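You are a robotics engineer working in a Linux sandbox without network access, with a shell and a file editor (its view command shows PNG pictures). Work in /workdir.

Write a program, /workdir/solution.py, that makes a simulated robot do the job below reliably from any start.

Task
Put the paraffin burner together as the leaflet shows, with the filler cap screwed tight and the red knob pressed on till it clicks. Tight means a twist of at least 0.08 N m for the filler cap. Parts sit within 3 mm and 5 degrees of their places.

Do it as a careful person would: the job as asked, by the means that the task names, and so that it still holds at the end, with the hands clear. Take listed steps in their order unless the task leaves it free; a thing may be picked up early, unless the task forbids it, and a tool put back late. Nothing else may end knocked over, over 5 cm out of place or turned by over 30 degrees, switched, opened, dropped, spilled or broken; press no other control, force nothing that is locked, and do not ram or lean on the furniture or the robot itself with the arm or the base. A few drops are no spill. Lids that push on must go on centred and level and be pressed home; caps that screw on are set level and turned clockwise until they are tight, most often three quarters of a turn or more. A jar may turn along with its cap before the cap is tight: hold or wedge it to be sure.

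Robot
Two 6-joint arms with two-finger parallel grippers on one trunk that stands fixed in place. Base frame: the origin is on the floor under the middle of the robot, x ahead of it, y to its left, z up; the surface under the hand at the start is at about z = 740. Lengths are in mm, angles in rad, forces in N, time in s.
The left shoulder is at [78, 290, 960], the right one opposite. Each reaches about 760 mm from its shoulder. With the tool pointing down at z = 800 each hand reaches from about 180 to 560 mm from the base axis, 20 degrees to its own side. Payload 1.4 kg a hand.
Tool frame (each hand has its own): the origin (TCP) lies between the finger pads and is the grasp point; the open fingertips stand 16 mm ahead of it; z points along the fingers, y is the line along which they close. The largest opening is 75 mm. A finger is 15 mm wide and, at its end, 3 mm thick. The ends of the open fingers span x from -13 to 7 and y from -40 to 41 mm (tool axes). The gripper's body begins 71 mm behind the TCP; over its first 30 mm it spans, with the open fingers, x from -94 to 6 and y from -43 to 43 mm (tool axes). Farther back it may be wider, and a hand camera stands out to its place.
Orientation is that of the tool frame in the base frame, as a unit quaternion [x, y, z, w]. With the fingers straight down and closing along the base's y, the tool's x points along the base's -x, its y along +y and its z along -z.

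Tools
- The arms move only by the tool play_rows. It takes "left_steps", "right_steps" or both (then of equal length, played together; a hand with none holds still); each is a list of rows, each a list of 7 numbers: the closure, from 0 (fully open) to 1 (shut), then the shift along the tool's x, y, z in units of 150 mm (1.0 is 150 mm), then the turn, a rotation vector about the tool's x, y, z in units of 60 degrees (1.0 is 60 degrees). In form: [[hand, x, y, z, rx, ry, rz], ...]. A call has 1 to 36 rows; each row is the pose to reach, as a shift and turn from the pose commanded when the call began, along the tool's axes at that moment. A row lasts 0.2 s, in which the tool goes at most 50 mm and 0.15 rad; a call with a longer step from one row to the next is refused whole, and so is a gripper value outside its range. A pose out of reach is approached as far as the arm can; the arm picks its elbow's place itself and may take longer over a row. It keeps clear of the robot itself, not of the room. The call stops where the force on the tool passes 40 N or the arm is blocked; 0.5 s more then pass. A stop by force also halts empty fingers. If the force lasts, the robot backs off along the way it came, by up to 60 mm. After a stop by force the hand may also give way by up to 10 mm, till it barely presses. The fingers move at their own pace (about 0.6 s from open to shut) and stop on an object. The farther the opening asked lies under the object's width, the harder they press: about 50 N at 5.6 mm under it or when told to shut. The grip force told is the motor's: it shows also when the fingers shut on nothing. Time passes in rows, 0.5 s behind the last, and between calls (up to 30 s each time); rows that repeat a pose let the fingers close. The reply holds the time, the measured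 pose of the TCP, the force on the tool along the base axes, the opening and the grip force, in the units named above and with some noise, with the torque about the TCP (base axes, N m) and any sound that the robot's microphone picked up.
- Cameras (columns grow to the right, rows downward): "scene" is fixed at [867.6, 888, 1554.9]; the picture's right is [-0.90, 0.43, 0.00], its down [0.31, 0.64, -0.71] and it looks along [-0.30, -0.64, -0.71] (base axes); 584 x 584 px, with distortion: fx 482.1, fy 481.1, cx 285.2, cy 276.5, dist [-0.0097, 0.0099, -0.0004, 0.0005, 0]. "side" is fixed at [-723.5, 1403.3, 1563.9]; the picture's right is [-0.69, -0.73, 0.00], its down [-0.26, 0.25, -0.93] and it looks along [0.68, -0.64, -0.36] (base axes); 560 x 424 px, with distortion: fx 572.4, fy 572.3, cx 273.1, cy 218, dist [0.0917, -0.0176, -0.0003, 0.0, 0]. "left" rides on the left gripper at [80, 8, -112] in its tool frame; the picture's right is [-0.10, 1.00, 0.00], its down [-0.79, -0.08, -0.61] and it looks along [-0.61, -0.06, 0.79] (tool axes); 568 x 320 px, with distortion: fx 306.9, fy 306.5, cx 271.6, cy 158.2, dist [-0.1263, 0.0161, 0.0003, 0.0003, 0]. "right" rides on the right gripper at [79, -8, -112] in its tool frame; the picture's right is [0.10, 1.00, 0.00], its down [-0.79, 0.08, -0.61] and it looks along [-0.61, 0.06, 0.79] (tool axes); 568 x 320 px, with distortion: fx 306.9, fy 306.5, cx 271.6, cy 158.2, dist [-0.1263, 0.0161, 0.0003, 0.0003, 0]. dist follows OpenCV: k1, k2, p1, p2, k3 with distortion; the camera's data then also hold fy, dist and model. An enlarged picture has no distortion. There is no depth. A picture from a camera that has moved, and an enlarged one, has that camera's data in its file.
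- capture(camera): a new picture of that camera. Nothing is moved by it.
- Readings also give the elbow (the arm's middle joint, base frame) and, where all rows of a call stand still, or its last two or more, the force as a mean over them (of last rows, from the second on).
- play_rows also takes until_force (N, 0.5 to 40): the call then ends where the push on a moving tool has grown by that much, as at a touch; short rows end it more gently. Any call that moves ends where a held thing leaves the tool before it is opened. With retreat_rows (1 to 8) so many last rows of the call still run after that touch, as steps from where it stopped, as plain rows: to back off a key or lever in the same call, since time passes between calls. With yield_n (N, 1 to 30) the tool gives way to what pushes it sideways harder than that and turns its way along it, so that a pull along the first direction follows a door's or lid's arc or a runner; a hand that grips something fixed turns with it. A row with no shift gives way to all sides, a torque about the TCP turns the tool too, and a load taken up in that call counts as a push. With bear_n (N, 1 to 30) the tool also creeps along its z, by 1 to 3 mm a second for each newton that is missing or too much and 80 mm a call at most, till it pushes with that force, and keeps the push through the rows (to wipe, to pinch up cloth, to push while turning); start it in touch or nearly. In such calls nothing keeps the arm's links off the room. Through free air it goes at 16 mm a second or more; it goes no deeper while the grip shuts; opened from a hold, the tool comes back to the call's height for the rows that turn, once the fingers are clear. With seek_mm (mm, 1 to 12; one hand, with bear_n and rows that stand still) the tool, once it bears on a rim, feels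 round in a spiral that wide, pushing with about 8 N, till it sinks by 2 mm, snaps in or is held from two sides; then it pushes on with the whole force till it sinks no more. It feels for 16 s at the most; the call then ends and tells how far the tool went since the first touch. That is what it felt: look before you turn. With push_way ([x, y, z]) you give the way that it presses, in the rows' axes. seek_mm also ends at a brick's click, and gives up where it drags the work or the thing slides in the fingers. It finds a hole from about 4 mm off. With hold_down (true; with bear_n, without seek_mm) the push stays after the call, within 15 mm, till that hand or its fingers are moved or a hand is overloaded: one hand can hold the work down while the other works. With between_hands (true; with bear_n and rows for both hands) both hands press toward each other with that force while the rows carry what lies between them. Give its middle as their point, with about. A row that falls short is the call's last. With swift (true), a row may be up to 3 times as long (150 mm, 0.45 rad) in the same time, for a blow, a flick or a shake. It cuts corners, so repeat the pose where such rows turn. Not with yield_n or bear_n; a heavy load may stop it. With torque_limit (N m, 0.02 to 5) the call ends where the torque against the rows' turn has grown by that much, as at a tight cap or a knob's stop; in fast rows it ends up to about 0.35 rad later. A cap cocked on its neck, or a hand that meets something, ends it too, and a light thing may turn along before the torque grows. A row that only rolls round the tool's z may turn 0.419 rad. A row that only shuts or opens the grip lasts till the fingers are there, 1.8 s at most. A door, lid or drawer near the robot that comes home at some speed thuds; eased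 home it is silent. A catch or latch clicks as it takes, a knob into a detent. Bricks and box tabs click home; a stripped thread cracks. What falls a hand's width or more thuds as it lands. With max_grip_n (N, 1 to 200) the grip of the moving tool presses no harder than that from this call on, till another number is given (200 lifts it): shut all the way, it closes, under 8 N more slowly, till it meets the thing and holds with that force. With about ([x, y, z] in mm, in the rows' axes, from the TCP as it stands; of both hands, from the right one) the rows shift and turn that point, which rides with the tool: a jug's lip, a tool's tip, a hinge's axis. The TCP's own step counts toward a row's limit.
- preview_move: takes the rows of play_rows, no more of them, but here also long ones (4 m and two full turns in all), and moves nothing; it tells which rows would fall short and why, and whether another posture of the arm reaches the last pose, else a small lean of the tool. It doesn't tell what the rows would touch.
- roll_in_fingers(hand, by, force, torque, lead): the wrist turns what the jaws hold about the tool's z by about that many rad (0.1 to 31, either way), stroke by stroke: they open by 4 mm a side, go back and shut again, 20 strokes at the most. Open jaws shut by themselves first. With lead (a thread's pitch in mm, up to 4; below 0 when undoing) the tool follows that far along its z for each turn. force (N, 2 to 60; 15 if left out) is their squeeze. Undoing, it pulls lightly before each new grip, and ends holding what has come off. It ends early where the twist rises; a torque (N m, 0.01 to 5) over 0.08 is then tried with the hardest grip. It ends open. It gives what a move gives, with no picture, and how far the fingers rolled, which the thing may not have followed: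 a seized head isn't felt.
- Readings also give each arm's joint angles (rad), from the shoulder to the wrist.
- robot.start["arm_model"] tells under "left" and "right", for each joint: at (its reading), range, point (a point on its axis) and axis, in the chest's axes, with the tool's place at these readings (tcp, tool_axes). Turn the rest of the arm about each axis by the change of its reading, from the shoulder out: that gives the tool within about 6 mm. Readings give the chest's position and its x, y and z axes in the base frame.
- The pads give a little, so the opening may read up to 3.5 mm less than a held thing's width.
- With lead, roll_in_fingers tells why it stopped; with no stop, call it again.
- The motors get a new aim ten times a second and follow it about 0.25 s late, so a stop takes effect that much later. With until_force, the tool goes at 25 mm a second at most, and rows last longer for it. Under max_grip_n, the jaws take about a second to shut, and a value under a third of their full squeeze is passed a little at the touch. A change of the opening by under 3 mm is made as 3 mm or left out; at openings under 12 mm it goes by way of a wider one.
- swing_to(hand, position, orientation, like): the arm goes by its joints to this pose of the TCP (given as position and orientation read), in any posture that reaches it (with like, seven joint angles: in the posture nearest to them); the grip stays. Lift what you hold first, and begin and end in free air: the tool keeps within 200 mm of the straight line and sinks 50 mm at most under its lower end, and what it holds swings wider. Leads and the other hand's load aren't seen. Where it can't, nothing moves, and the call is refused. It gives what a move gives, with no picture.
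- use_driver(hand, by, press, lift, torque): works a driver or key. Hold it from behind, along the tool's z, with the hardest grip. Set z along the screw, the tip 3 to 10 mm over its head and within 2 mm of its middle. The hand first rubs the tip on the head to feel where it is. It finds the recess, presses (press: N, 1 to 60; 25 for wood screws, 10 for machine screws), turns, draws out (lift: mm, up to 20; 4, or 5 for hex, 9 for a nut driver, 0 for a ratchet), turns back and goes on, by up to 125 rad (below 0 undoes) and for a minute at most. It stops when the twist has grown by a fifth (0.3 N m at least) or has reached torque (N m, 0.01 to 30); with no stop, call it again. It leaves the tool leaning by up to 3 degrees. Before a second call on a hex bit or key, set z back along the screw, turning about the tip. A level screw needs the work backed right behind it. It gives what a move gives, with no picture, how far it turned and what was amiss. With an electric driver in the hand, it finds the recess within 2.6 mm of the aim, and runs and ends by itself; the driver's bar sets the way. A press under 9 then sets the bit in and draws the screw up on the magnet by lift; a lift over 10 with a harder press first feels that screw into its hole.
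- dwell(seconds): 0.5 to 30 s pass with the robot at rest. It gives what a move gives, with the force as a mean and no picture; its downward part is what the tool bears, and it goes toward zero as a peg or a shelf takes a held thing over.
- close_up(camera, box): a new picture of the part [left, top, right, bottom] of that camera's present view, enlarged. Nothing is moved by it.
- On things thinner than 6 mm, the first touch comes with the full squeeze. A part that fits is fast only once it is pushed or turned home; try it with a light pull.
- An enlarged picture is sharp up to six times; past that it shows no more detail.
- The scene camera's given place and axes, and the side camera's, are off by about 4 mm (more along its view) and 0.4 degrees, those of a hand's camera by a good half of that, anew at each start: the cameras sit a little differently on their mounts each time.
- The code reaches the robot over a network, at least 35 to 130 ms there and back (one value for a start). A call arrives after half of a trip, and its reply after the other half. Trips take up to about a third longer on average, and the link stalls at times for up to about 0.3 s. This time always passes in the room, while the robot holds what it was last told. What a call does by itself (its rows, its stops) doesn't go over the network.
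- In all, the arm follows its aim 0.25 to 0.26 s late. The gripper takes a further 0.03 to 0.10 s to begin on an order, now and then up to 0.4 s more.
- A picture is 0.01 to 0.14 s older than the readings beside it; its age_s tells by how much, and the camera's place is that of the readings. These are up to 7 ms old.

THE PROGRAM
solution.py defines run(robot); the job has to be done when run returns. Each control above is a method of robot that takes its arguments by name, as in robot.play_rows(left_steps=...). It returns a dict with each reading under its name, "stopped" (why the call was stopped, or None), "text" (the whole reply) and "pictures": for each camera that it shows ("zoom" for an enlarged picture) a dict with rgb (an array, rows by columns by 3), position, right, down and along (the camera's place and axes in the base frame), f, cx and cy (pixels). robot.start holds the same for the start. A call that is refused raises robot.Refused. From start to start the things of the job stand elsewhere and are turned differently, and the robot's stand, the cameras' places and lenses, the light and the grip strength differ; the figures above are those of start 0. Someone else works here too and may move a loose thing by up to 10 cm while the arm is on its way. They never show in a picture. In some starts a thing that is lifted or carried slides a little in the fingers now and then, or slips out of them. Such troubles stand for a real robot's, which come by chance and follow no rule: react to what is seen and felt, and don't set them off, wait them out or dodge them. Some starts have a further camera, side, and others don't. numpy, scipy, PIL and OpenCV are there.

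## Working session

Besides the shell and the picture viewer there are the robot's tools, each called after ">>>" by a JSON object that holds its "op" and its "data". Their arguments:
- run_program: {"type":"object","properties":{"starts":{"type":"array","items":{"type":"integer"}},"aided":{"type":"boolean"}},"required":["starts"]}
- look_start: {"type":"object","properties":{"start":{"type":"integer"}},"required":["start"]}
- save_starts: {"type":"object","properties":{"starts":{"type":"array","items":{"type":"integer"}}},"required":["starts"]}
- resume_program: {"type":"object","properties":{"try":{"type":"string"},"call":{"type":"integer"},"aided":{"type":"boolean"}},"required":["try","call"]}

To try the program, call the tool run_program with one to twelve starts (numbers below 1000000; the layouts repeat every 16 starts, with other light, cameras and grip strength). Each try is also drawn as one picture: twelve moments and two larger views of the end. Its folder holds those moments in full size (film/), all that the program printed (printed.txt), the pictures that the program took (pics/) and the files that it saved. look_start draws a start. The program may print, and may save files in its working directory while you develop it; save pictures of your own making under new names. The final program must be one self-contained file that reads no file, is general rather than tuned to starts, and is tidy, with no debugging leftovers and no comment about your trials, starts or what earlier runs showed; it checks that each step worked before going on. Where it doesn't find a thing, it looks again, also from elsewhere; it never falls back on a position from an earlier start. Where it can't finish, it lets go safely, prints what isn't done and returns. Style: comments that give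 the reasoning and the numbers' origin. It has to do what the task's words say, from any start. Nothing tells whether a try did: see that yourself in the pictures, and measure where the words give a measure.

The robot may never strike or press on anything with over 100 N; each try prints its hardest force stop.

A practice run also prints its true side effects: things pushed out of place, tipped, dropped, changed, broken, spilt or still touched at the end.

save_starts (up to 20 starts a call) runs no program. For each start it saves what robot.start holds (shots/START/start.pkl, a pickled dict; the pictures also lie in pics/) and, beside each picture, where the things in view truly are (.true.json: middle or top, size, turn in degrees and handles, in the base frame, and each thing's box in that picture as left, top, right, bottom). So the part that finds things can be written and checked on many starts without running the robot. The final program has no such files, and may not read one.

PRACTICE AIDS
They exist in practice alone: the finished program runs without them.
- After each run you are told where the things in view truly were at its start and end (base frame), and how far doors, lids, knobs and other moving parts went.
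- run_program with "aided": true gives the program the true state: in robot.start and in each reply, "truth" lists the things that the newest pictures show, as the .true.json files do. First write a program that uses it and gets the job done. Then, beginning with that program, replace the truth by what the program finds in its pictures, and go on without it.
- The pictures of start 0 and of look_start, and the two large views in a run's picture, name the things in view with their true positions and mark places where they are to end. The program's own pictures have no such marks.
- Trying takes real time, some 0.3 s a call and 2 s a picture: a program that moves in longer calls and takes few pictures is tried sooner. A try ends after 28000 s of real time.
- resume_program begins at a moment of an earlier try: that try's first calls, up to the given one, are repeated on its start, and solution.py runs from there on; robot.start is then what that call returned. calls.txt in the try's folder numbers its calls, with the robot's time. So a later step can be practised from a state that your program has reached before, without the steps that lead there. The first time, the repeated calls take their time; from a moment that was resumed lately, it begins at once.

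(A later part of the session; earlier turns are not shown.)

```bash
cd /workdir && cat src/c_parts.py && cat src/e_arm.py
```

```text
# ---------------------------------------------------------------- the burner
# All sizes were measured in enlarged pictures; z counts from each thing's foot.

def around(radius, degrees):
    return radius * np.array([np.cos(np.radians(degrees)), np.sin(np.radians(degrees))])


def tube(bore, radius, height):
    return turned([(0, bore, radius), (height, bore, radius)], [(0, bore), (0, radius), (height - 0.3, radius), (height, bore)])


def button(bore, radius, height, chamfer):
    levels = [(0, bore, radius), (12, bore, radius), (12, 0, radius), (height - chamfer, 0, radius), (height, 0, radius - chamfer)]
    return turned(levels, [(0, bore), (0, radius), (height - chamfer, radius), (height, radius - chamfer)])


def slab(x0, x1, y, z0, z1, degrees=0):
    """The top and upright edges of a block that spans x0 to x1 and -y to y, turned about z."""
    corners = apply(pose(R=yawed(np.radians(degrees))), [(x0, -y, z1), (x1, -y, z1), (x1, y, z1), (x0, y, z1)])
    return Shape(lines=[np.r_[a, b] for a, b in zip(corners, np.roll(corners, 1, 0))]
                 + [np.r_[a, a[:2], z0] for a in corners])


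SOCKETS = [around(74.0, a) for a in (60, 180, 300)]
NECK, SPINDLE = around(62.0, 240), around(62.0, 0)
FINS = (0, 120, 240)
TANK_BODY = turned([(4, 0, 89.4), (44.8, 0, 89.4), (55, 0, 85.9)], [(44.8, 89.4), (55, 85.9)])
WICK_TUBE = turned([(55, 0, 15.1), (94, 0, 15.1), (95, 0, 11.3), (100.9, 0, 11.3), (103, 0, 9.6)],
                   [(55, 15.1), (93.8, 15.1), (100.9, 11.3), (103, 7.6)])
SOCKET = turned([(55, 6.8, 10.9), (77.4, 6.8, 10.9), (78.9, 8.1, 10.9)], [(55, 10.9), (78.9, 10.9), (77.4, 6.8)])
FILLER_NECK = turned([(55, 0, 12), (67.3, 0, 12), (69, 0, 10.3)], [(55, 12), (67.3, 12), (69.1, 8.8)]).at(*NECK)
KNOB_SPINDLE = turned([(55, 0, 8), (61, 0, 8), (61, 0, 3), (72.3, 0, 3)], [(55, 8), (61, 8), (71.8, 3)]).at(*SPINDLE)
TANK = sum((SOCKET.at(*s) for s in SOCKETS), TANK_BODY + WICK_TUBE + FILLER_NECK + KNOB_SPINDLE)

# For a first, rough search: what is round, with the soft edge at the foot.
TANK_ROUGH = TANK_BODY + WICK_TUBE + Shape(circles=(0, 0, 3, 89.4))

KNOB, CAP = button(3.3, 12.9, 19.0, 2.0), button(13.3, 15.8, 18.2, 1.5)
WICK = turned([(0, 16.6, 19), (1.2, 15.4, 19), (44, 15.4, 19)],
              [(0, 16.6), (1.2, 15.4), (0, 19), (22, 19), (43.8, 19), (43.8, 15.4)])
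COLLAR = turned([(0, 19.5, 29.8), (22, 19.5, 29.8), (22, 19.5, 26.4), (27, 19.5, 26.4), (28, 19.5, 25.4),
                 (28, 19.5, 22.1), (35, 19.5, 22.1), (36, 19.5, 21.1)],
                [(0, 19.5), (0, 29.8), (22, 29.8), (22, 26.4), (27, 26.4), (28, 22.1), (35, 22.1), (36.2, 19.5)])
NARROW, WIDE, JACKET = tube(12.5, 14.7, 66.0), tube(23.4, 25.4, 80.4), tube(27.6, 29.8, 80.0)
SPREADER = turned([(0, 0, 9), (2, 0, 11.3), (10, 0, 11.3), (10, 0, 20), (12.1, 0, 20), (13, 0, 19), (13, 0, 7),
                   (26.5, 0, 7), (28, 0, 5.5)], [(10, 20), (12.1, 20), (13, 7), (26.5, 7)])
LEG = turned([(0, 0, 6.4), (125, 0, 6.4), (125, 0, 3.4), (135, 0, 3.4), (138, 0, 1.6)],
             [(0.5, 6.4), (125, 6.4), (125, 3.4), (137.5, 1.6)])
STAND_RINGS = sum((turned([(0, a, b), (5.1, a, b)], [(0, a), (0, b), (5.1, a), (5.1, b)]) for a, b in ((45.9, 63.8), (84, 93.7))),
                  Shape())
STAND = sum([turned([(0, 3.7, 11.4), (6.2, 3.7, 11.4)], [(6.2, 3.7), (6.2, 11.4)]).at(*s) for s in SOCKETS]
            + [slab(36.7, 93.1, 2.7, 5.1, 24.7, a) for a in FINS]
            + [Shape(solids=(*around(r, a), 15, 0, 0, 10, 2.7)) for a in FINS for r in (39, 52, 65, 78, 91)], STAND_RINGS)
SLOTS = [np.array([x, 0, 10.0]) for x in (-50, 0, 50)]      # where the legs stand in their holder
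HOLDER = (slab(-78, 78, 28, 0, 32) + Shape(lines=slab(-78, 78, 28, 0, 0).lines[:4]) + block((-78, -28, 0), (78, 28, 32))
          + Shape(rings=[(x, 0, -1, 28, 0, 32) for x in (-50, -25, 0, 25, 50)]))

# The leans (degrees) at which a fallen part can come to rest, from its outline. The tubes are alike at both ends.
RESTS = {KNOB: (90, 180), CAP: (90, 180), WICK: (90, 180), COLLAR: (90, 122, 180), SPREADER: (42, 132, 180),
         NARROW: (90,), WIDE: (90,), JACKET: (90,), LEG: (90,)}

# The leaflet leans back by 30 degrees on its prop.
PAGE = np.array([(-210, -96, 1), (210, -96, 1), (210, 57, 265), (-210, 57, 265)], float)
LEAFLET = sum((block((-210, -96 + 0.58 * z, 0), (210, 96, z + 15)) for z in range(0, 265, 15)),
              Shape(lines=np.c_[PAGE, np.roll(PAGE, 1, 0)]))
# In the base frame: the plate that the arms stand on, their feet and the pole between them.
TRUNK = block((-85, -432, 805), (165, 432, 860)) + Shape(solids=[(60, 300, 910, 0, 0, 50, 56), (60, -300, 910, 0, 0, 50, 56),
                                                                 (0, 0, 1200, 0, 0, 400, 25)])


# ---------------------------------------------------------------- the arms

# A finger's cross sections (z, far x, near x, thickness) in the tool's frame, as pictures of it show them.
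FINGER = np.array([(16, -3, 5, 3), (0, -13, 6, 5), (-20, -27, 6, 13), (-45, -55, 6, 25), (-57, -70, 6, 27)])
OPEN = 75.0
# The edges of the open fingers that the hand's own camera sees, from their tips back.
JAWS = Shape(lines=[np.r_[a, b] * [1, side, 1, 1, side, 1] for side in (1, -1) for edge in (
    [(-10.8, 37.5, 8), (-25, 37.5, -12), (-32.6, 37.5, -25)], [(6.4, 38, 14.5), (6.4, 39.5, 14.5)],
    [(7.4, 40.2, 13), (7.4, 41.3, 0), (7.4, 45.2, -15), (7.4, 51.2, -30), (7.4, 61, -54)]) for a, b in zip(edge, edge[1:])])
STRAIGHT = FOREARM_BEND + 0.16    # the elbow's angle at which, for all one knows, it may be read as straight
BENT = 0.95       # with the elbow straighter than this (rad) the hand's scatter and the calibration's errors grow
STIFFNESS = np.array([80.0, 80, 80, 10, 10, 10])      # N m per rad: the joints' give against the force readings


def hand_hulls(width):
    """Corners of the convex pieces of fingers, body, wrist and camera, in the tool's frame."""
    sections = np.vstack([FINGER, (-71, -94, 6, 29)])
    hulls = [[(x, side * (width / 2 + y), z) for z, x0, x1, t in sections[k:k + 2] for x in (x0, x1) for y in (0, t)]
             for side in (1, -1) for k in range(len(FINGER))]
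    rest = block((-94, -66, -90), (6, 66, -68)) + block((-80, -36, -205), (-8, 36, -90)) + block((-8, -27, -140), (107, 27, -102))
    return np.vstack([hulls, rest.boxes()])


def hand_balls(width):
    """Balls (x, y, z, radius) in the tool's frame that cover fingers, body, wrist and camera."""
    balls = []
    for z in (15, 8, 0, -9, -18, -27, -36, -45, -57):
        x0, x1, t = (np.interp(-z, -FINGER[:, 0], FINGER[:, k]) for k in (1, 2, 3))
        for side in (1, -1):
            balls += [(x, side * (width / 2 + 1), z, 1) for x in np.linspace(x0 + 1, x1 - 1, int((x1 - x0) / 12) + 2)]
            balls += [(x, side * (width / 2 + y * t - 1), z, 1) for x, y in ((x1 - 1, 1), ((x0 + x1) / 2, 0.7))]
    span = max(43, width / 2 + 27) - 8
    balls += [(x, y, -65, 8) for x in np.linspace(-86, -2, 7) for y in np.linspace(-span, span, 7)]
    balls += [(x, y, -88, 14) for x in (-80, -44, -8) for y in (-29, 0, 29)]
    balls += [(-HAND_OFFSET, 0, z, 36) for z in (-110, -140, -170)] + [(-80, 0, -110, 20)]
    balls += [(x, 0, -124, 14) for x in (0, 22, 44, 66)] + [(88, y, -121, 19) for y in (-8, 8)]
    return np.array(balls, float)


def zoom_box(lens, camera, points, border):
    """The box, in a camera's own pixels, that holds the points; six times is the most that shows more detail."""
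    p = apply(inv(camera), points)
    depth = np.maximum(p[:, 2:], 30)
    xy = np.clip(p[:, :2] / depth, -1.3, 1.3)
    r2 = (xy ** 2).sum(1, keepdims=True)
    uv = xy * (1 + lens["dist"][0] * r2 + lens["dist"][1] * r2 ** 2) * lens["f"] + [lens["cx"], lens["cy"]]
    size = np.array(lens["rgb"].shape[1::-1], float)
    low = np.clip((uv - border * lens["f"] / depth).min(0), 0, size)
    high = np.clip((uv + border * lens["f"] / depth).max(0), 0, size)
    half = size / 2 * np.clip(((high - low) / size).max(), 1 / 6, 1)
    centre = np.clip((low + high) / 2, half, size - half)
    return np.r_[centre - half, centre + half].tolist()


class Arm:
    """One arm, addressed in calibrated poses of the TCP. q stands for true joint angles, readings for the motors' own."""

    def __init__(self, robot, name, calibration):
        self.robot, self.name, self.calibration = robot, name, calibration
        self.chain = Chain(1 if name == "left" else -1)
        self.slots = slice(0, 16) if name == "left" else slice(16, 32)
        self.clicked = False
        self.read(robot.start)
        # The camera sits up to 7 mm from its given place; the open fingers in its picture show where.
        self.lens = robot.start["pictures"][name]
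        view = View(self.lens)
        self.given_mount = view.T = inv(self.chain.tool(self.readings)) @ view.T
        self.seat = inv(locate([view], JAWS, np.eye(4), 12, spread(5, 0.01, 0.01)).T) @ view.T
        self.command = self.chain.tool(self.readings)     # rows count from the commanded pose, so it is kept track of
        self.in_step, self.stop = False, None
        self.opening, self.trim = OPEN, np.zeros(6)       # trim: what the joints gave to the load when last settled
        self.load, self.hold = None, np.eye(4)            # the thing in the fingers and its pose in the tool's frame

    def read(self, reply):
        # The position is given more finely than the joint angles are.
        angles = np.delete(reply[self.name + "_joint angles"], 2)
        finer = self.chain.joints(pose(reply[self.name + "_position"], self.chain.tool(angles)[:3, :3]))
        self.readings = angles if finer is None or np.abs(finer - angles).max() > 0.005 else finer
        self.width = reply[self.name + "_width"]
        self.force = np.array(reply[self.name + "_contact_force"]) # DBG
        self.reply, self.clicked = reply, self.clicked or "snap" in reply["text"] or "click" in reply["text"]

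    def errors(self, change=0.0):
        return self.calibration.x[self.slots] + change

    def posture(self, readings, change=0.0):
        """The true joint angles: each has its offset, and together they shift the hand, by about 0.125 rad each at most."""
        errors, (T, points, axes) = self.errors(change), self.chain.frames(readings)
        shift = np.linalg.solve(np.c_[np.cross(axes, T[:3, 3] - points), axes].T, np.r_[errors[6:9], 0, 0, 0])
        return readings + errors[:6] + shift / max(np.abs(shift).max() / (0.125 + errors[9]), 1)

    def footing(self, change=0.0):
        """The slight tilt of the whole arm about its base."""
        return about(self.chain.base, rot(self.errors(change)[10:13]))

    def mount(self, change=0.0):
        """The camera's pose in the tool's frame; the fingers don't show a turn about themselves."""
        return pose(R=rot(self.errors(change)[13:])) @ self.seat

    def camera(self, readings, change=0.0):
        return self.footing(change) @ self.chain.tool(self.posture(readings, change)) @ self.mount(change)

    @property
    def q(self):
        return self.posture(self.readings)

    @property
    def T(self):
        return self.footing() @ self.chain.tool(self.q)

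    @property
    def lag(self):
        return self.chain.joints(self.command) - self.readings

    def joints(self, T):
        q = self.chain.joints(inv(self.footing()) @ T)
        if q is None or q[2] < STRAIGHT:
            raise Trouble("the %s hand can't reach %s" % (self.name, T[:3, 3].round()))
        return q

    def readings_at(self, q, rounds=4):
        readings = q
        for _ in range(rounds):
            readings = readings + q - self.posture(readings)
        return readings

    def margin(self, T):
        """Least distance (rad) to a joint's stop, as it is and as it is read, or to the straight elbow; negative out of reach."""
        q = self.chain.joints(inv(self.footing()) @ T)
        if q is None:
            return -1.0
        both = np.array([q, self.readings_at(q, 1)])
        return min((both - LIMITS[:, 0]).min(), (LIMITS[:, 1] - both).min(), (q[2] - STRAIGHT) / 2)

    def bearing(self, point):
        return heading_of(point[:2] - self.chain.base[:2])

    def balls(self, qs, local):
        """For each posture, the balls that ride with the tool and those of forearm and wrist, in the base frame."""
        out, footing = [], self.footing()
        for q in qs:
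            T, (_, elbow, wrist, hand, motor) = self.chain.skeleton(q)
            points = np.vstack([apply(T, local[:, :3]), motor, elbow, (elbow + wrist) / 2, (elbow + 3 * wrist) / 4, wrist, hand])
            out.append(np.c_[apply(footing, points), np.r_[local[:, 3], 40, 60, 60, 55, 50, 45]])
        return np.array(out)

    def body(self, width=None):
        """Balls round the hand and what it carries, in the tool's frame."""
        balls = hand_balls(self.width if width is None else width)
        return np.vstack([balls, self.load.balls(self.hold)]) if self.load else balls

    def bulk(self, q):
        """A few large balls round this arm, for the other one to keep clear of."""
        local = [(0, 0, 0, 45), (-15, 30, -45, 45), (-15, -30, -45, 45), (-60, 25, -70, 50), (-60, -25, -70, 50),
                 (-44, 0, -140, 45), (25, 0, -122, 30), (85, 0, -121, 30)]
        if self.load:
            local.append((*apply(self.hold, self.load.middle), self.load.size))
        balls = self.balls([q], np.array(local, float))[0]
        return np.vstack([balls, np.linspace([*self.chain.base, 60], balls[-5], 4, endpoint=False)])

    def play(self, commands, **options):
        """Run through commanded poses; tells whether the last one was got to."""
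        closure = float(np.clip(1 - self.opening / OPEN, 0, 1))
        for first in range(0, len(commands), 36):
            batch = commands[first:first + 36]
            rows = [[closure] + (twist_between(self.command, T) / np.repeat([150, np.pi / 3], 3)).tolist() for T in batch]
            self.read(self.robot.play_rows(**{self.name + "_steps": rows}, **options))
            self.command = batch[-1]
            self.stop = self.reply["stopped"] or ("out of reach" if "out of reach" in self.reply["text"] else None)
            if self.stop:
                self.command, self.in_step = self.chain.tool(self.q), False
                return False
        return True

    def steps(self, qs, stride, lag=0.0):
        """Commands along straight lines through postures, cut into rows of at most stride mm and 0.12 rad."""
        rows, A = [], self.command
        for q in qs:
            B = self.chain.tool(self.readings_at(q) + lag)
            d, w = B[:3, 3] - A[:3, 3], rotvec(A[:3, :3].T @ B[:3, :3])
            n = int(max(np.linalg.norm(d) / stride, np.linalg.norm(w) / 0.12)) + 1
            rows += [pose(A[:3, 3] + d * k / n, A[:3, :3] @ rot(w * k / n)) for k in range(1, n + 1)]
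            A = B
        return rows

    def go(self, *poses, stride=12.0, lag=0.0):
        """Go through poses in straight lines; load and friction leave the joints behind, which lag can make up for."""
        return self.play(self.steps([self.joints(T) for T in poses], stride, lag))

    def settle(self, T, within):
        """Bring the tool to T, till the foot of its load (or the TCP) reads within so many mm of its place.

        Each joint sticks within 0.004 to 0.008 rad of its command. A dying sway about the foot frees them all, and they
        come to rest in the middle of that band. Each try still scatters by half a mm, so the trim is the mean of all.
        """
        foot, lags = self.hold[:3, 3] if self.load else np.zeros(3), [self.trim]
        F = pose(apply(T, foot), yawed(self.bearing(T[:3, 3])))
        sway = [F @ pose(R=rot(around(0.02 * (1 - k / 12), 90 * k) @ [[1, 0, 0], [0, 0.6, 1]])) @ inv(F) @ T for k in range(13)]
        while len(lags) < 6 and self.go(*sway, lag=self.trim):
            lags.append(self.lag)
            self.trim, miss = np.mean(lags, 0), apply(self.T, foot) - apply(T, foot)
            say('      settle', miss, 'lag', self.lag * 1000)
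            if np.hypot(*miss[:2]) < within and abs(miss[2]) < 1.5 + within:
                return

    def approach(self, T):
        """Come to rest near T, and learn the trim there."""
        self.trim = self.lag * bool(self.load)
        self.settle(T, np.inf)
        self.trim = self.lag

    def yielding(self, force):
        """How far the joints' commands must lie beyond them to press down with this force (N)."""
        T, points, axes = self.chain.frames(self.q)
        return -force * np.cross(axes, T[:3, 3] - points)[:, 2] / 1000 / STIFFNESS

    def sync(self):
        """Name the present pose outright, in free air: after a stop the robot's command isn't known."""
        for _ in range(0 if self.in_step else 4):
            # A joint may be read as up to 0.02 rad past its stop, and from there no row can be played.
            readings = np.clip(self.readings, LIMITS[:, 0] + 0.04, LIMITS[:, 1] - 0.04)
            T, like = self.chain.tool(readings), np.insert(readings, 2, 0).tolist()
            try:
                self.read(self.robot.swing_to(hand=self.name, position=T[:3, 3].tolist(), like=like,
                                              orientation=Rotation.from_matrix(T[:3, :3]).as_quat().tolist()))
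            except self.robot.Refused:      # right at the limit of how near it may come to itself
                self.go(pose(10 * (UP + unit(T[:3, 3] - self.chain.base))) @ self.T)
            else:
                self.command, self.in_step = T, True
                return

    def fingers(self, opening, **options):
        self.opening = opening
        self.play([self.command] * 3, **options)

    def picture(self, points=None, border=8.0):
        """A view in the calibrated frame, enlarged to these points and border mm around them."""
        if points is None:
            view = View(self.robot.capture(camera=self.name)["pictures"][self.name])
        else:
            box = zoom_box(self.lens, self.camera(self.readings), points, border)
            view = View(self.robot.close_up(camera=self.name, box=box)["pictures"]["zoom"])
        readings = self.chain.joints(view.T @ inv(self.given_mount))
        self.readings = self.readings if readings is None else readings
        view.T, view.arm, view.readings = self.camera(self.readings), self, self.readings
        return view
```

```bash
cd /workdir && cat src/f_room.py
```

```text
# ---------------------------------------------------------------- the room

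PITCHES = np.radians([-25, -12, 0, 10, 20, 28, 36, 44, 52, 60, 68])
SWINGS = np.radians([0, 15, -15, 30, -30, 45, -45, 60, -60, 80, -80, 100, -100])


class Thing:
    """Something to keep clear of. colour is its tint against the table's."""

    def __init__(self, name, shape, colour=(0, 0, 0)):
        self.name, self.shape, self.colour = name, shape, np.array(colour)
        self.crisp = 0.7 if shape is STAND else 1.0       # the pot stand's creases are rounded, so fewer of them fit closely
        self.T = None         # its pose; None while it is in a hand, on the burner or missing
        self.missing, self.last = True, None      # last: the place to begin the search at
        self.leans, self.fallen = [0.0], False    # how it may be lying; whether it last was found other than upright

    @property
    def round(self):
        return not len(self.shape.lines)

    def lose(self, place):
        self.T, self.missing, self.last = None, True, np.r_[place[:2], TABLE + 20]
        self.leans = np.radians([0, *RESTS.get(self.shape, ())])

    def rest(self, lean):
        """Its pose when it touches a floor at z = 0 at this lean, with its middle over the origin."""
        R, rings = rot([0, lean, 0]), self.shape.rings
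        return pose([-R[0, 2] * self.height / 2, 0, (rings[:, 3:4] * abs(R[2, 0]) - rings[:, 4:] * R[2, 2]).max()], R)

    def unlike(self, views, T):
        """How far the colour at T is from its own; it seldom passes 1.5 for the thing itself."""
        if self.shape is LEG and lean_of(T):
            return max(3 - 15 * np.mean(sorted(gleam(view, T) for view in views)[-2:]), 0)
        miss = (tint(views, self.shape, T, TABLE) - self.colour) / ([0.25, 0.06, 0.06] + 0.15 * np.abs(self.colour))
        return float(np.fmin(np.linalg.norm(miss), 5))

    @property
    def corners(self):
        low, high = self.shape.boxes().min((0, 1)), self.shape.boxes().max((0, 1))
        return block(low, high).boxes()[0]

    @property
    def middle(self):
        return self.corners.mean(0)

    @property
    def size(self):
        return np.linalg.norm(np.ptp(self.corners, axis=0)) / 2

    @property
    def height(self):
        return self.corners[-1, 2]

    def outline(self, T):
        """Points all over its edges."""
        return apply(T, self.shape.samples(np.array([1e3, 0, 1e3]), 15.0)[0])

    def balls(self, T):
        points = self.outline(T)
        return np.c_[points, np.full(len(points), 1.0)]


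class Part(Thing):
    """A part of the burner.

    seat: where its foot belongs in the tank's frame; mouth: the height at which it first has to fit closely;
    grips: the point where it is pinched with the width there, and another if it is taken differently when it has fallen.
    """

    def __init__(self, name, shape, colour, seat, mouth, *grips):
        super().__init__(name, shape, colour)
        self.seat, self.mouth, self.grips = np.array(seat, float), mouth, grips
        self.slot = None      # a leg's place in the holder
        self.placed = self.done = False       # let go of on its seat; checked there
        self.snags = []

    @property
    def grip(self):
        return np.array(self.grips[-self.fallen][:3], float)

    @property
    def width(self):
        return self.grips[-self.fallen][3]

    @property
    def opening(self):
        """The fingers' opening to take it; less if it has fallen, as it then tends to lie close to something."""
        return min(self.width + (15 if self.fallen else 22), OPEN)

    @property
    def ajar(self):
        """The fingers' opening to let it go."""
        return min(self.width + 12, OPEN)

    def snag(self, stage, arm, hold, why=""):
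        """Note that a way of taking or of mounting it has failed."""
        self.snags.append((stage, arm, pitch_of(inv(hold))))
        return Trouble(why)

    def wariness(self, stage, arm, hold):
        """A cost that makes other holds, and then the other arm, look better with each failure."""
        return sum(5 if abs(pitch - pitch_of(inv(hold))) < 0.07 else 2 for *way, pitch in self.snags if way == [stage, arm])

    def fills(self, width):
        """Whether the fingers' opening is its own: the pads give by up to 3.5 mm, and the collar is a quarter thinner on top."""
        return max(0.7 * self.width - 3, 1.0) < width < self.width + 3

    def holds(self):
        """The ways to hold it: its poses in the tool's frame. The pot stand is taken by a fin, from either end."""
        headings = (0,) if self.round else (0, np.pi)
        return [inv(pinch(self.grip, heading, pitch, self.grip[2] > 25)) for pitch in PITCHES for heading in headings]

    def slanted(self, pitch):
        """A hold for when it has fallen; by the very fingertips if it is thin, so that they clear the table."""
        return raised(inv(pinch(self.grip, 0, pitch, False)), max(9.5 - self.width / 2, 0))

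    def makeshifts(self):
        """Holds that only serve to stand it elsewhere.

        Fallen, it may be taken at any angle to its axis, and a long one anywhere along it. At the very end of the reach
        the fingertips go on its top edge, so that the camera under the hand clears the table.
        """
        if self.fallen:
            return [self.slanted(pitch) @ pose(share * self.grip) for share in ((0, 0.375, 0.75) if self.height > 40 else (0,))
                    for pitch in np.radians(np.arange(-180, 180, 4))]
        point = self.grip if self.shape in (LEG, STAND) else (self.height - 4) * UP
        return [inv(pinch(point, 0, pitch, False)) for pitch in np.radians(np.arange(46, 80, 2))]


def pinch(point, heading, pitch, deep):
    """The tool's pose with point between the pads: near their tips, or where they are wider if deep."""
    R = tool_axes(heading, pitch)
    return pose(point - R @ ([-2.5, 0, 4.0] if deep else [0, 0, 10.5]), R)


def backed(T, distance):
    """T drawn back, halfway between up and along the fingers: straight up would be out of reach for far things."""
    return pose(distance * unit(UP - T[:3, 2])) @ T


class Room:
    """What stands where, and ways through it."""
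    CLEARANCE = 22.0      # on the way: the tool's lag and cut corners take up to half of it
    FRINGE = 110.0        # how far an arm may stick out of the ground that is known to be free of walls

    def __init__(self, arms, things):
        self.arms, self.things = arms, things
        self.floor = TABLE
        self.random = np.random.default_rng(0)
        self.ground = np.vstack([Thing("trunk", TRUNK).corners] + [arm.T[:3, 3] for arm in arms])[:, :2]
        self.ground = np.vstack([self.ground] + [arm.chain.base[:2] + [250, 0] for arm in arms])
        self.footprints, self.fence = [], ConvexHull(self.ground).equations

    def claim(self, points):
        """Where things stand there is no wall, nor between them and the robot."""
        self.footprints.append(points[:, :2])
        self.fence = ConvexHull(np.vstack([self.ground] + self.footprints)).equations

    def inland(self, points):
        """How far points are inside the ground that is known to be table: all that things have been seen to stand on."""
        sides = ConvexHull(np.vstack(self.footprints)).equations
        return -(points[..., :2] @ sides[:, :2].T + sides[:, 2]).max(-1)

    def beyond(self, points):
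        return (points[:, :2] @ self.fence[:, :2].T + self.fence[:, 2]).max(1)

    def other(self, arm):
        return self.arms[arm is self.arms[0]]

    def distances(self, points, radii, skip=()):
        """From balls to the unknown room, the table, the robot's trunk and each thing: one row for each of these."""
        rows = [self.FRINGE - self.beyond(points), points[:, 2] - self.floor, TRUNK.distance(points)]
        for thing in self.things:
            if thing.T is not None and thing not in skip:
                local = apply(inv(thing.T), points)
                rows.append(np.linalg.norm(local - thing.middle, axis=1) - thing.size)
                near = rows[-1] - radii < 40
                rows[-1][near] = thing.shape.distance(local[near])
        return np.array(rows) - radii

    def space(self, points, part):
        """From points to all that stands round a part. Asked as for balls, since distances are only exact within 40 mm."""
        return self.distances(points, 150, [part])[2:].min(0) + 150

    def vacant(self, thing, T):
        """Whether a thing could be at T without standing on another's ground."""
        foot = thing.outline(T)[:, :2]
        # What has fallen may have come to rest against something.
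        foot = np.vstack([foot + shrink * (foot.mean(0) - foot) for shrink in (0.15 * bool(lean_of(T)), 0.5)])
        points = np.vstack([np.c_[foot, np.full(len(foot), TABLE + z)] for z in (2.5, 20, 90)])
        return self.distances(points, 0, [thing])[3:].min() > 1.5

    def gaps(self, arm, qs, body, skip=(), alone=False, other_q=None):
        """Clearance of an arm from each obstacle (rows; the other arm's is the last) in each posture (columns)."""
        balls = arm.balls(qs, body)
        points, radii = balls[..., :3].reshape(-1, 3), balls[..., 3].ravel()
        # The robot refuses to bring a hand within 45 mm of the line from its own shoulder to its elbow.
        hand, upper = balls[..., :3] - arm.chain.base, balls[:, -5:-4, :3] - arm.chain.base
        own = np.linalg.norm(hand - upper * np.clip((hand * upper).sum(2, keepdims=True) / UPPER_ARM ** 2, 0, 1), axis=2) - 45
        own[:, -5:] = np.inf
        rows = np.vstack([self.distances(points, radii, skip), own.ravel() - radii])
        if not alone:
            bulk = self.other(arm).bulk(self.other(arm).q if other_q is None else other_q)
            rows = np.vstack([rows, (cdist(points, bulk[:, :3]) - bulk[:, 3]).min(1) - radii - 20])
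        return rows.reshape(len(rows), len(qs), -1).min(2)

    def risk(self, arm, poses, body, skip=()):
        """A cost for poses that come near obstacles or the ends of the reach; infinite if they won't do."""
        margin = min(map(arm.margin, poses))
        if margin < 0.015:
            return np.inf
        qs = [arm.joints(T) for T in poses]
        gaps = self.gaps(arm, qs, body, skip, alone=True).min(1)
        if gaps.min() < 0.5:
            return np.inf
        # The steep terms keep plans so far from these bounds that they still work with the hold as it turns out.
        return ((6 * np.exp(-gaps / 5) + 15 * np.exp(-gaps / 1.5)).sum() + 4 * np.exp(-gaps[0] / 30)
                + 4 * np.exp(-margin / 0.07) + 20 * np.exp(-margin / 0.025) + 8 * max(BENT - qs[0][2], 0))

    def in_sight(self, arm, eye, point, skip=()):
        """Whether nothing, the other arm included, stands between a camera and what is within 35 mm of a point."""
        other, way = self.other(arm), unit(eye - point)
        line = point + way * np.arange(min(35 / np.hypot(*way[:2]), 70), np.linalg.norm(eye - point), 5)[:, None]
        balls = other.balls([other.q], hand_balls(other.width))[0]
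        return (self.distances(line, np.zeros(len(line)), skip)[2:].min() > 2
                and (cdist(line, balls[:, :3]) - balls[:, 3]).min() > 8)

    @staticmethod
    def between(a, b):
        """Postures from a to b, about 20 mm apart: no joint is more than 700 mm from the hand."""
        n = int(np.linalg.norm((b - a) * [600, 600, 500, 300, 220, 180]) / 20) + 1
        return a + (b - a) * np.linspace(0, 1, n + 1)[:, None]

    def route(self, arm, goal, body, clearance):
        """Postures along a short free way to the goal, through random ones where needed; None if there is none."""
        ends = [arm.T, goal]
        poses = ends + [raised(T, up) for T in ends for up in (30, 60, 110)] + [backed(T, d) for T in ends for d in (40, 90)]
        leans = [(wrap(facing(T) - arm.bearing(T[:3, 3])), pitch_of(T)) for T in ends]
        for u in self.random.uniform(-0.1, 1.1, 250):
            p = (1 - u) * ends[0][:3, 3] + u * goal[:3, 3] + self.random.normal([0, 0, 70], [70, 70, 60])
            swing, pitch = (1 - u) * np.array(leans[0]) + u * np.array(leans[1]) + self.random.normal(0, 0.2, 2)
            poses.append(pose(p, tool_axes(arm.bearing(p) + swing, pitch)))
        qs = np.array([arm.q, arm.joints(goal)] + [arm.joints(T) for T in poses[2:] if arm.margin(T) > 0.06])
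        gaps = self.gaps(arm, qs, body).T[:, :, None]
        keep = (gaps.min((1, 2)) > clearance) | (np.arange(len(qs)) < 2)
        qs, gaps = qs[keep], gaps[keep]
        weighted = qs * [450, 450, 400, 250, 180, 120]
        cost, checked = cdist(weighted, weighted) + 25, set()
        for _ in range(300):
            before = dijkstra(cost, indices=0, return_predecessors=True)[1]
            if before[1] < 0:
                break
            path = [1]
            while path[0]:
                path.insert(0, before[path[0]])
            for i, j in zip(path, path[1:]):
                if (i, j) not in checked:
                    leg = self.between(qs[i], qs[j])
                    # Next to an end that is closer than the clearance, it is enough to be drawing away.
                    ramp = clearance / 7 * np.arange(len(leg)) - 1
                    need = np.minimum(np.minimum(gaps[i] + ramp, gaps[j] + ramp[::-1]), clearance)
                    if (self.gaps(arm, leg, body) < need).any():
                        cost[i, j] = cost[j, i] = np.inf
                        break
                    checked.add((i, j))
            else:
                return [q for i, j in zip(path, path[1:]) for q in [*self.between(qs[i], qs[j])[1:], qs[j]]]
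        return None
```

```bash
cd /workdir && cat runs/037_start184/printed.txt | tail -30; wc -l runs/037_start184/calls.txt; tail -60 runs/037_start184/calls.txt | cut -c1-220; cat exp/fake.py | head -80; cat fin.sh mk.sh
```

```text
At the collar: the collar won't go into its place.
At the collar: there is no way to bring the collar to its place.
At the collar: there is no way to bring the collar to its place.
At the collar: there is no way to bring the collar to its place.
At the collar: there is no way to bring the collar to its place.
At the collar: there is no way to bring the collar to its place.
At the collar: there is no way to bring the collar to its place.
At the collar: there is no way to bring the collar to its place.
At the collar: there is no way to bring the collar to its place.
At the collar: there is no way to bring the collar to its place.
At the collar: there is no way to bring the collar to its place.
Not in place: collar, narrow tube, wide tube, jacket, spreader, leg, leg, leg, pot stand.
466 runs/037_start184/calls.txt
407 989.0 s play_rows
408 996.8 s play_rows
409 998.0 s play_rows
410 1005.1 s play_rows
411 1012.4 s play_rows
412 1019.5 s play_rows
413 1026.8 s play_rows
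414 1034.0 s play_rows
415 1041.2 s play_rows
416 1048.4 s play_rows
417 1055.6 s play_rows
418 1062.8 s play_rows
419 1062.9 s close_up
420 1063.0 s close_up
421 1063.5 s close_up
422 1063.5 s close_up
423 1072.8 s play_rows
424 1074.2 s play_rows
425 1075.0 s play_rows
426 1082.3 s play_rows
427 1089.5 s play_rows
428 1096.9 s play_rows
429 1104.5 s play_rows
430 1112.3 s play_rows
431 1113.1 s play_rows
432 1120.9 s play_rows
433 1122.1 s play_rows
434 1123.3 s play_rows
435 1131.1 s play_rows
436 1135.8 s play_rows
437 1143.7 s play_rows
438 1145.3 s play_rows
439 1153.1 s play_rows
440 1154.5 s play_rows
441 1162.8 s play_rows
442 1165.8 s play_rows
443 1176.6 s play_rows
444 1176.7 s close_up
445 1185.1 s play_rows
446 1185.1 s close_up
447 1193.3 s play_rows
448 1193.4 s close_up
449 1201.2 s play_rows
450 1201.3 s close_up
451 1209.0 s play_rows
452 1209.0 s close_up
453 1216.8 s play_rows
454 1216.9 s close_up
455 1224.3 s play_rows
456 1224.4 s close_up
457 1231.5 s play_rows
458 1231.5 s close_up
459 1238.8 s play_rows
460 1238.9 s close_up
461 1246.2 s play_rows
462 1246.3 s close_up
463 1252.6 s play_rows
464 1254.0 s swing_to
465 1262.1 s play_rows
466 1265.1 s play_rows
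# kinematic dry run on the saved layouts: no vision, no contact
import sys, pickle, time, glob
src=''.join(open(f).read() for f in sorted(glob.glob('/workdir/src/*.py')))
exec(compile(src,'lib','exec'),globals())
np.set_printoptions(precision=1,suppress=True,linewidth=200)
DBG={}; OUT=[]; VERB=len(sys.argv)>2
def say(*a):
    if VERB and not a[0].startswith((' ','grasp','width')): print(*[round(float(x),1) if isinstance(x,float) else x for x in a],flush=True)
    if a[0]=='TROUBLE' and sum('!' in o for o in OUT[-6:])>2 and 'no hand' in str(a[2]): raise SystemExit
    if a[0]=='plan': OUT.append('\n  %-11s %4.1f %s%3.0f %s'%(a[1],a[2],a[3][0],a[4],'' if a[5]=='direct' else '(direct %.0f)'%a[-1]))
    if a[0]=='set down at': OUT.append(' ->%s%s'%(a[1].round().astype(int),a[4].astype(int)))
    if a[0]=='screw': OUT.append(' screw %s%.0f/%d'%(a[1][0],a[2],a[3]))
    if a[0]=='TROUBLE': OUT.append(' !%s'%a[2])
def note(*a): pass
NAMES = {'knob': 'wick knob', 'filler cap': 'filler cap', 'wick': 'burner wick', 'collar': 'burner collar', 'narrow tube': 'narrow flame tube', 'wide tube': 'wide flame tube', 'jacket': 'burner jacket', 'spreader': 'flame spreader', 'leg': 'burner leg', 'pot stand': 'pot stand', 'tank': 'paraffin burner tank', 'leg holder': 'leg holder'}
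def tpose(t): return pose([t["centre"][0], t["centre"][1], t["foot_top_z"][0]], yawed(np.radians(t["yaw"] + (30 if "tank" in t["name"] or "stand" in t["name"] else 0))))
class Robot:
    Refused=type('R',(Exception,),{})
    def __init__(s,n):
        s.start=pickle.load(open(f'/workdir/shots/{n}/start.pkl','rb')); s.r=dict(s.start); s.ch={'left':Chain(1),'right':Chain(-1)}; s.t=0
        s.q={k:np.delete(s.start[k+'_joint angles'],2) for k in s.ch}; s.grab={'left':0,'right':0}
    def out(s,k):
        s.r[k+'_joint angles']=np.insert(s.q[k],2,0); s.r[k+'_position']=s.ch[k].tool(s.q[k])[:3,3]; s.r['text']='snap'; s.r[k+'_moment']=[0,0,0.3 if s.t>1e9 else 0]; return dict(s.r)
    def play_rows(s,**kw):
        k='left' if 'left_steps' in kw else 'right'; row=np.array(kw[k+'_steps'][-1]); s.t+=.2*len(kw[k+'_steps'])+.6
        s.q[k]=s.ch[k].joints(moved(s.ch[k].tool(s.q[k]),row[1:]*np.repeat([150,np.pi/3],3)))
        s.r[k+'_width']=max(75*(1-row[0]),s.grab[k] if row[0]==1 else 0); return s.out(k)
    def swing_to(s,hand,**kw): return s.out(hand)
rng=np.random.default_rng(1)
class Fake(Job):
    def look(s,*a,**k): return None
    def calibrate(s): s.tank.T=s.true['paraffin burner tank']; s.tank.missing=False; s.room.claim(s.tank.outline(s.tank.T)); [s.park(a) for a in s.arms]
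    def sight_tank(s,arm): return True
    def search(s):
        if s.leaflet.T is not None: raise SystemExit
        for t in [s.holder]+s.parts:
            if t.missing: s.found(t,s.true[NAMES[t.name]])
        c=s.tank.T[:3,3]; h=heading_of(c)-0.22
        for r in range(800,1000,10):
            s.leaflet.T=pose([*(around(r,np.degrees(h))),740],yawed(h-np.pi/2))
            if all(LEAFLET.distance(apply(inv(s.leaflet.T),t.outline(t.T))).min()>35 for t in [s.tank,s.holder]+s.parts if t.T is not None): break
    def measure(s,arm,thing,T,reach,turn=0,hidden=None): s.robot.grab[arm.name]=thing.width; return pose(np.r_[rng.normal(0,.7,2),0])@T
    def review(s,*a): pass
    def travel(s,arm,goal,opening=None,polite=True):
        ok=Job.travel(s,arm,goal,opening,polite)
        if not ok and VERB:
            names=['fence','floor','trunk']+[t.name for t in s.room.things if t.T is not None]+['own','other']
            body=arm.body() if opening is None else np.vstack([arm.body(),arm.body(opening)])
            print('NOWAY',arm.name,'margin %.2f'%arm.margin(goal),goal[:3,3],'other at',s.room.other(arm).T[:3,3])
            for tag,q in (('from',arm.q),('to',arm.joints(goal))):
                g=s.room.gaps(arm,[q],body)[:,0]; print('   ',tag,[(n,round(x)) for n,x in zip(names,g) if x<45])
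        return ok
    def face(s,arm,point,*a):
        ok=Job.face(s,arm,point,*a)
        if not ok: OUT.append(' NOFACE'); VERB and print('NOFACE',arm.name,point,a[:3])
        elif VERB and a[2] in (230,400): print('   face',arm.name,'swing %.1f pitch %.1f d %.0f'%(wrap(facing(arm.T)-arm.bearing(point)),pitch_of(arm.T),np.linalg.norm(arm.camera(arm.readings)[:3,3]-point)),'wanted %.1f'%a[0],'angle to other %.0f'%np.degrees(wrap(facing(arm.T)-facing(s.room.other(arm).T))))
        return ok
    def sight_load(s,*a): pass
    def sight(s,*a): return np.eye(4)
    def anchored(s,*a,**k): return None
    def inspect(s,part): return s.seat(part)
    def take(s,arm,part,hold):
        Job.take(s,arm,part,hold); g=apply(arm.hold,part.grip); arm.hold=pose(g+rng.normal(0,1.5,3)*[1,0,1])@pose(R=rot([0,rng.normal(0,.02),0]))@pose(-g)@arm.hold
L=pickle.load(open('/workdir/layouts.pkl','rb'))
for n in map(int,sys.argv[1].split(',')):
    t0=time.time(); job=Fake(Robot(n)); job.true={t['name']:tpose(t) for t in L[n]}; OUT.clear()
    lg=[np.array(t['centre']) for t in L[n] if 'leg' in t['name'] and 'hold' not in t['name']]
    if 'leg holder' not in job.true and lg: job.true['leg holder']=pose([*np.mean(lg,0)[:2],740],yawed(heading_of(lg[-1]-lg[0])))
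    _p=print
    if not VERB: print=lambda *a:None
    try: job.assemble(); job.withdraw()
    except SystemExit: pass
    print=_p
    print('== layout',n,'done' if job.parts[-1].done else 'FAILED','cpu %.0f s, robot %.0f s'%(time.time()-t0,job.robot.t),' |'.join(' '.join(l.split()) for l in ''.join(OUT).split('\n')),flush=True)
#!/bin/sh
cd /workdir
cat src/*.py | grep -v -E '\bsay\(|\bnote\(|DBG' > solution.py
python3 -m py_compile solution.py && rm -rf __pycache__
#!/bin/sh
# usage: mk.sh extra files...   (library first)
cd /workdir
cat src/*.py "$@" > solution.py
python3 -m py_compile solution.py && rm -rf __pycache__
```

```bash
cd /workdir && cat src/g_eyes.py | sed -n 1,140p
```

```text
# ---------------------------------------------------------------- looking

def spins(step, span=np.pi):
    """Turns about z, step apart, to both sides."""
    return [pose(R=yawed(a)) for a in np.arange(-int(span / step), int(span / step) + 1) * step]


def make_parts():
    """The parts in the leaflet's order. Seats and grips follow from the shapes; the tints were measured in pictures."""
    return [Part("knob", KNOB, (-0.55, 0.88, 0.05), (*SPINDLE, 61), 72.3, (0, 0, 11.5, 25.8), (0, 0, 8.5, 25.8)),
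            Part("filler cap", CAP, (-0.8, -0.05, 0.15), (*NECK, 57), 69, (0, 0, 11, 31.6), (0, 0, 8, 31.6)),
            Part("wick", WICK, (-0.25, 0, 0), (0, 0, 55), 94, (0, 0, 30, 38)),
            Part("collar", COLLAR, (-0.72, 0.11, -0.5), (0, 0, 55), 99, (0, 0, 13, 59.6)),
            Part("narrow tube", NARROW, (-0.65, 0.06, 0), (0, 0, 95), 103, (0, 0, 48, 29.4)),
            Part("wide tube", WIDE, (-0.35, 0, 0.02), (0, 0, 83), 91, (0, 0, 62, 50.8)),
            Part("jacket", JACKET, (-1.1, -0.02, 0.09), (0, 0, 77), 163, (0, 0, 62, 59.6)),
            Part("spreader", SPREADER, (-0.55, 0.03, 0.08), (0, 0, 151), 161, (0, 0, 23.5, 14), (0, 0, 11, 40)),
            *[Part("leg", LEG, (-0.2, 0, 0), (*socket, 55), 79, (0, 0, 106, 12.8)) for socket in SOCKETS],
            Part("pot stand", STAND, (-1.08, -0.03, 0.11), (0, 0, 180), 193, (48, 0, 15, 5.3))]


class Lookout:
    """Both arms with what they know of the table: travelling and looking."""
    # Where each hand looks for things, as heading (outward) and distance from its base; the later laps only if need be.
    LAPS = [{"left": [(-0.6, 400), (0.1, 400), (0.8, 400)], "right": [(-0.65, 400), (-0.1, 400)]},
            {"left": [(1.5, 420), (1.5, 150), (0.7, 200), (-0.2, 200)], "right": [(-0.5, 240), (-0.1, 600), (-0.6, 640)]},
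            {"left": [(-0.6, 650), (0.0, 650), (0.6, 620), (2.1, 330)], "right": [(0.1, 300), (-1.0, 450)]}]
    TANK_SUPPORT = 0.28       # 0.32 to 0.6 of its edges fit where it is, up to 0.22 elsewhere
    SUPPORT = 0.32            # for the other things, 0.4 to 0.8 and up to 0.25

    def __init__(self, robot):
        self.robot, self.calibration = robot, Calibration()
        self.arms = [Arm(robot, name, self.calibration) for name in ("left", "right")]
        self.tank, self.leaflet, self.parts = Thing("tank", TANK), Thing("leaflet", LEAFLET), make_parts()
        self.holder = Thing("leg holder", HOLDER, (-0.2, 0.1, -0.13))
        self.legs = [part for part in self.parts if part.shape is LEG]
        for leg, slot in zip(self.legs, SLOTS):
            leg.slot, leg.missing = slot, False       # they are found with their holder
        self.room = Room(self.arms, [self.tank, self.leaflet, self.holder] + self.parts)
        self.album = []       # wide views of the table, for a search

    def look(self, arm, points=None, border=8.0, sought=()):
        """A view from a hand, with both hands masked and all things but those sought known to hide what is behind them."""
        view, other = arm.picture(points, border), self.room.other(arm)
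        joints, ball = other.chain.skeleton(other.q)[1], 40 * unit(lattice(1.8, 1) + 1e-6)
        for corners in [*TRUNK.boxes()] + [np.vstack([a + ball, b + ball]) for a, b in zip(joints, joints[1:])]:
            view.mask(corners)
        for each in self.arms:
            for hull in hand_hulls(each.width)[:-2 if each is arm else None]:
                view.mask(apply(each.T, hull), 2.0 if each is arm else 3.0)
            if each.load and each.load not in sought:
                view.hiders[each.load] = each.T @ each.hold
        view.hiders.update({thing: thing.T for thing in self.room.things if thing.T is not None and thing not in sought})
        if len(sought) == 1 and sought[0] in self.legs and sought[0].missing:
            view.blank()      # any straight edge could pass for a lying leg's
        return view

    def park(self, arm, room_left=lambda q: 99):
        """Out of the way, high by its own shoulder: ahead of it, or as far to its side as leaves the other arm room."""
        headings = arm.chain.side * np.array([0.1, 0.5, 0.9, 1.3])
        places = [pose(arm.chain.base + yawed(h) @ [out, 0, up], tool_axes(h, pitch))
                  for h in headings for out, up, pitch in ((235, 65, 0.15), (215, 130, 0.4))]
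        places = [T for T in places if self.room.gaps(arm, [arm.joints(T)], arm.body()).min() > self.room.CLEARANCE]
        places.sort(key=lambda T: -min(room_left(arm.joints(T)), 70))
        return any(self.travel(arm, T, polite=False) for T in places[:3])

    def travel(self, arm, goal, opening=None, polite=True):
        """Go to a pose by a free way; the other arm makes room if need be. False if there is no way."""
        if arm.margin(goal) < 0.01:
            return False
        other, q = self.room.other(arm), arm.joints(goal)
        body = arm.body() if opening is None else np.vstack([arm.body(), arm.body(opening)])

        def room_left(other_q):
            return self.room.gaps(arm, [q], body, other_q=other_q)[-1, 0]
        # The last try goes at half the speed, and so can pass things at half the distance.
        for apart, pace in ((40, 1.0), (10, 1.0), (10, 0.5)) if polite else ((10, 1.0),):
            arm.sync()
            way = self.room.route(arm, goal, body, pace * self.room.CLEARANCE) if room_left(other.q) > apart else None
            if way:
                arm.opening = arm.opening if opening is None else opening
                if arm.play(arm.steps(way, 30 * pace)):
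                    return True
                if arm.stop != "out of reach":
                    raise Trouble("the %s arm was stopped on its way: %s" % (arm.name, arm.stop))
            if apart > 10 and not other.load:
                self.park(other, room_left)
        return False

    def face(self, arm, point, swing, pitch, distance, skip=()):
        """Bring a hand's camera to see a point, as nearly as can be at this swing, pitch and distance."""
        grid = np.meshgrid(np.arange(-6, 7) * 0.2, np.arange(-2, 8) * 0.15, np.arange(150, 700, 35))
        choices = np.stack(grid, -1).reshape(-1, 3)
        cost = np.linalg.norm((choices - [swing, pitch, distance]) / [0.5, 0.3, 90], axis=1)
        body, lens, tries = arm.body(), arm.mount()[:3, 3], 0
        for s, p, d in choices[np.argsort(cost)]:
            R = tool_axes(arm.bearing(point) + s, p)
            # 24 degrees off the tool's axis is the middle of what the fingers leave free.
            T = pose(point - R @ (lens + d * np.array([-np.sin(0.42), 0, np.cos(0.42)])), R)
            if (arm.margin(T) > 0.08 and arm.joints(T)[2] > BENT and self.room.gaps(arm, [arm.joints(T)], body).min() > 30
                    and self.room.in_sight(arm, apply(T, lens), point, skip)):
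                tries += 1
                if self.travel(arm, T, None if arm.load else OPEN, polite=False):
                    return True
                if tries > 4:
                    break
        return False

    def face_table(self, arm, heading, distance):
        point = np.r_[arm.chain.base[:2] + distance * yawed(heading * arm.chain.side)[:2, 0], TABLE + 20]
        return self.face(arm, point, 0, 0.15, 450, self.room.things)

    def spot_tank(self, arm, centre, reach):
        """Seek the tank within reach mm of centre, with no trust in the calibration; a view of it and its fit there.

        Its creases are faint and the pot stand's rings look much like them, so its green outline is sought first.
        """
        wide, heights = self.look(arm, sought=self.room.things), [pose(z * UP) for z in (-40, -20, 0, 20, 40)]
        found = sweep([wide.green()], TANK_ROUGH, np.r_[centre[:2], TABLE], reach, 3.0, heights)
        for _, T in best_apart(found, 120, 2):
            view = self.look(arm, apply(T, Thing("", TANK).corners), 25, self.room.things)
            green, away = view.green(), T[:3, 3] - view.T[:3, 3]
            variants = [pose(s * away, rot(w)) for s in (-0.1, 0, 0.1) for w in lattice([0.09, 0.09, 0], 0.05)]
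            T = locate([green], TANK_ROUGH, pose(T[:3, 3]), 24, spread(20, 4, 0.01), variants, 3.0, 4).T
            tilts = [about(55 * UP, rot(w)) for w in lattice([0.05, 0.05, 0], 0.05)]
            fit = locate([view], self.tank.shape, T, 6, spread(20, 4, 10), [a @ b for a in tilts for b in spins(0.07)], 3.0, 4)
            note("spot tank", [view], [(TANK, fit.T)], fit.support, fit.count)
            if fit.support > self.TANK_SUPPORT and fit.count > 150:
                return view, fit
        return None, None

    def sight_tank(self, arm):
        """Measure the tank from where a hand is, for the calibration; also where it has been moved to."""
        known, fit = self.tank.T is not None, None
        if known and self.calibration.count(arm):
            view = self.look(arm, self.tank.outline(self.tank.T), 30, [self.tank])
            fit = locate([view], self.tank.shape, self.tank.T, 27, spread(30, 5, 10), spins(0.05, 0.06), 3.0)
            note("cal", [view], [(TANK, fit.T)], fit.support, fit.count)
```

```bash
cd /workdir && for d in runs/0{26,27,28,29,30,31,32,33,34,35}_start*; do [ -f $d/log.txt ] && { s=${d##*start}; echo "$d L$((s%16)) $(grep -a 'plan collar' $d/log.txt | sed 's/^.*plan collar//' | cut -c1-90 | tr '\n' '|')"; }; done | sort -k2,2V | cut -c1-260
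```

```text
runs/026_start144 L0  5.5 left 20.0 direct takes 2.69 mounts 1.85 direct 5.5|
runs/029_start160 L0 
runs/035_start176 L0  5.73 left 20.0 direct takes 2.84 mounts 1.85 direct 5.73| 8.51 left 28.0 direct takes 2.97 mounts 1.85 direct 8.51|
runs/032_start33 L1  4.34 left 0.0 direct takes 2.83 mounts 1.49 direct 4.34|
runs/026_start146 L2  5.0 left 10.0 direct takes 2.73 mounts 2.05 direct 5.0|
runs/030_start2 L2 
runs/031_start18 L2 
runs/032_start18 L2  5.26 left 10.0 direct takes 2.95 mounts 2.05 direct 5.26|
runs/032_start51 L3  7.36 left -25.0 direct takes 3.58 mounts 1.56 direct 7.36|
runs/026_start148 L4  10.92 left 52.0 direct takes 5.81 mounts 1.57 direct 10.92|
runs/029_start164 L4 
runs/026_start149 L5  21.02 right 44.0 relay takes 4.43 mounts 2.4 direct inf| 6.34 left 20.0 direct takes 3.29 mounts 2.4 direct 6.34|
runs/026_start150 L6  5.84 left 20.0 direct takes 2.85 mounts 2.4 direct 5.84|
runs/032_start38 L6 
runs/035_start166 L6  5.87 left 20.0 direct takes 2.85 mounts 2.44 direct 5.87|
runs/035_start38 L6 
runs/026_start135 L7  8.18 left 44.0 direct takes 3.59 mounts 2.72 direct 8.18|
runs/026_start151 L7  8.14 left 44.0 direct takes 3.56 mounts 2.72 direct 8.14| 8.28 left 44.0 direct takes 3.67 mounts 2.73 direct 8.28|
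runs/030_start7 L7 
runs/031_start23 L7 
runs/032_start23 L7  8.18 left 44.0 direct takes 3.59 mounts 2.83 direct 8.18|
runs/035_start167 L7  8.21 left 44.0 direct takes 3.63 mounts 2.79 direct 8.21|
runs/026_start152 L8  9.9 right 52.0 direct takes 4.78 mounts 2.33 direct 9.9|
runs/035_start168 L8  9.38 right 44.0 direct takes 4.54 mounts 2.33 direct 9.38|
runs/026_start153 L9  41.32 right 60.0 relay takes inf mounts 2.4 direct inf| 5.85 left 20.0 direct takes 3.19 mounts 2.4 direct 5.85|
runs/032_start41 L9  42.47 right 60.0 relay takes inf mounts 2.45 direct inf| 5.85 left 20.0 direct takes 3.0 mounts 2.45 direct 5.85| 5.74 left 20.0 direct takes 3.08 mounts 2.44 direct 5.74|
runs/035_start169 L9  29.33 right 58.0 relay takes inf mounts 2.38 direct inf| 5.55 left 20.0 direct takes 2.84 mounts 2.38 direct 5.55|
runs/026_start138 L10  5.07 left 0.0 direct takes 2.85 mounts 2.01 direct 5.07|
runs/035_start170 L10  5.0 left 0.0 direct takes 2.87 mounts 1.98 direct 5.0|
runs/026_start139 L11  6.41 left 10.0 direct takes 3.11 mounts 2.09 direct 6.41|
runs/030_start11 L11 
runs/031_start11 L11 
runs/035_start171 L11  6.83 left 10.0 direct takes 3.11 mounts 2.06 direct 6.83|
runs/031_start28 L12 
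runs/032_start28 L12  6.45 left 28.0 direct takes 3.3 mounts 2.42 direct 6.45|
runs/035_start172 L12  6.45 left 28.0 direct takes 3.29 mounts 2.42 direct 6.45|
runs/026_start141 L13  5.63 left 20.0 direct takes 2.84 mounts 2.32 direct 5.63|
runs/027_start77 L13 
runs/035_start173 L13  5.63 left 20.0 direct takes 2.84 mounts 2.32 direct 5.63|
runs/027_start78 L14 
runs/032_start46 L14  4.95 left 10.0 direct takes 2.87 mounts 1.81 direct 4.95| 7.6 left 20.0 direct takes 2.83 mounts 1.81 direct 7.6|
runs/035_start174 L14  4.96 left 10.0 direct takes 2.87 mounts 1.81 direct 4.96|
runs/027_start79 L15 
runs/035_start175 L15  6.47 left 28.0 direct takes 2.84 mounts 2.36 direct 6.47|
```

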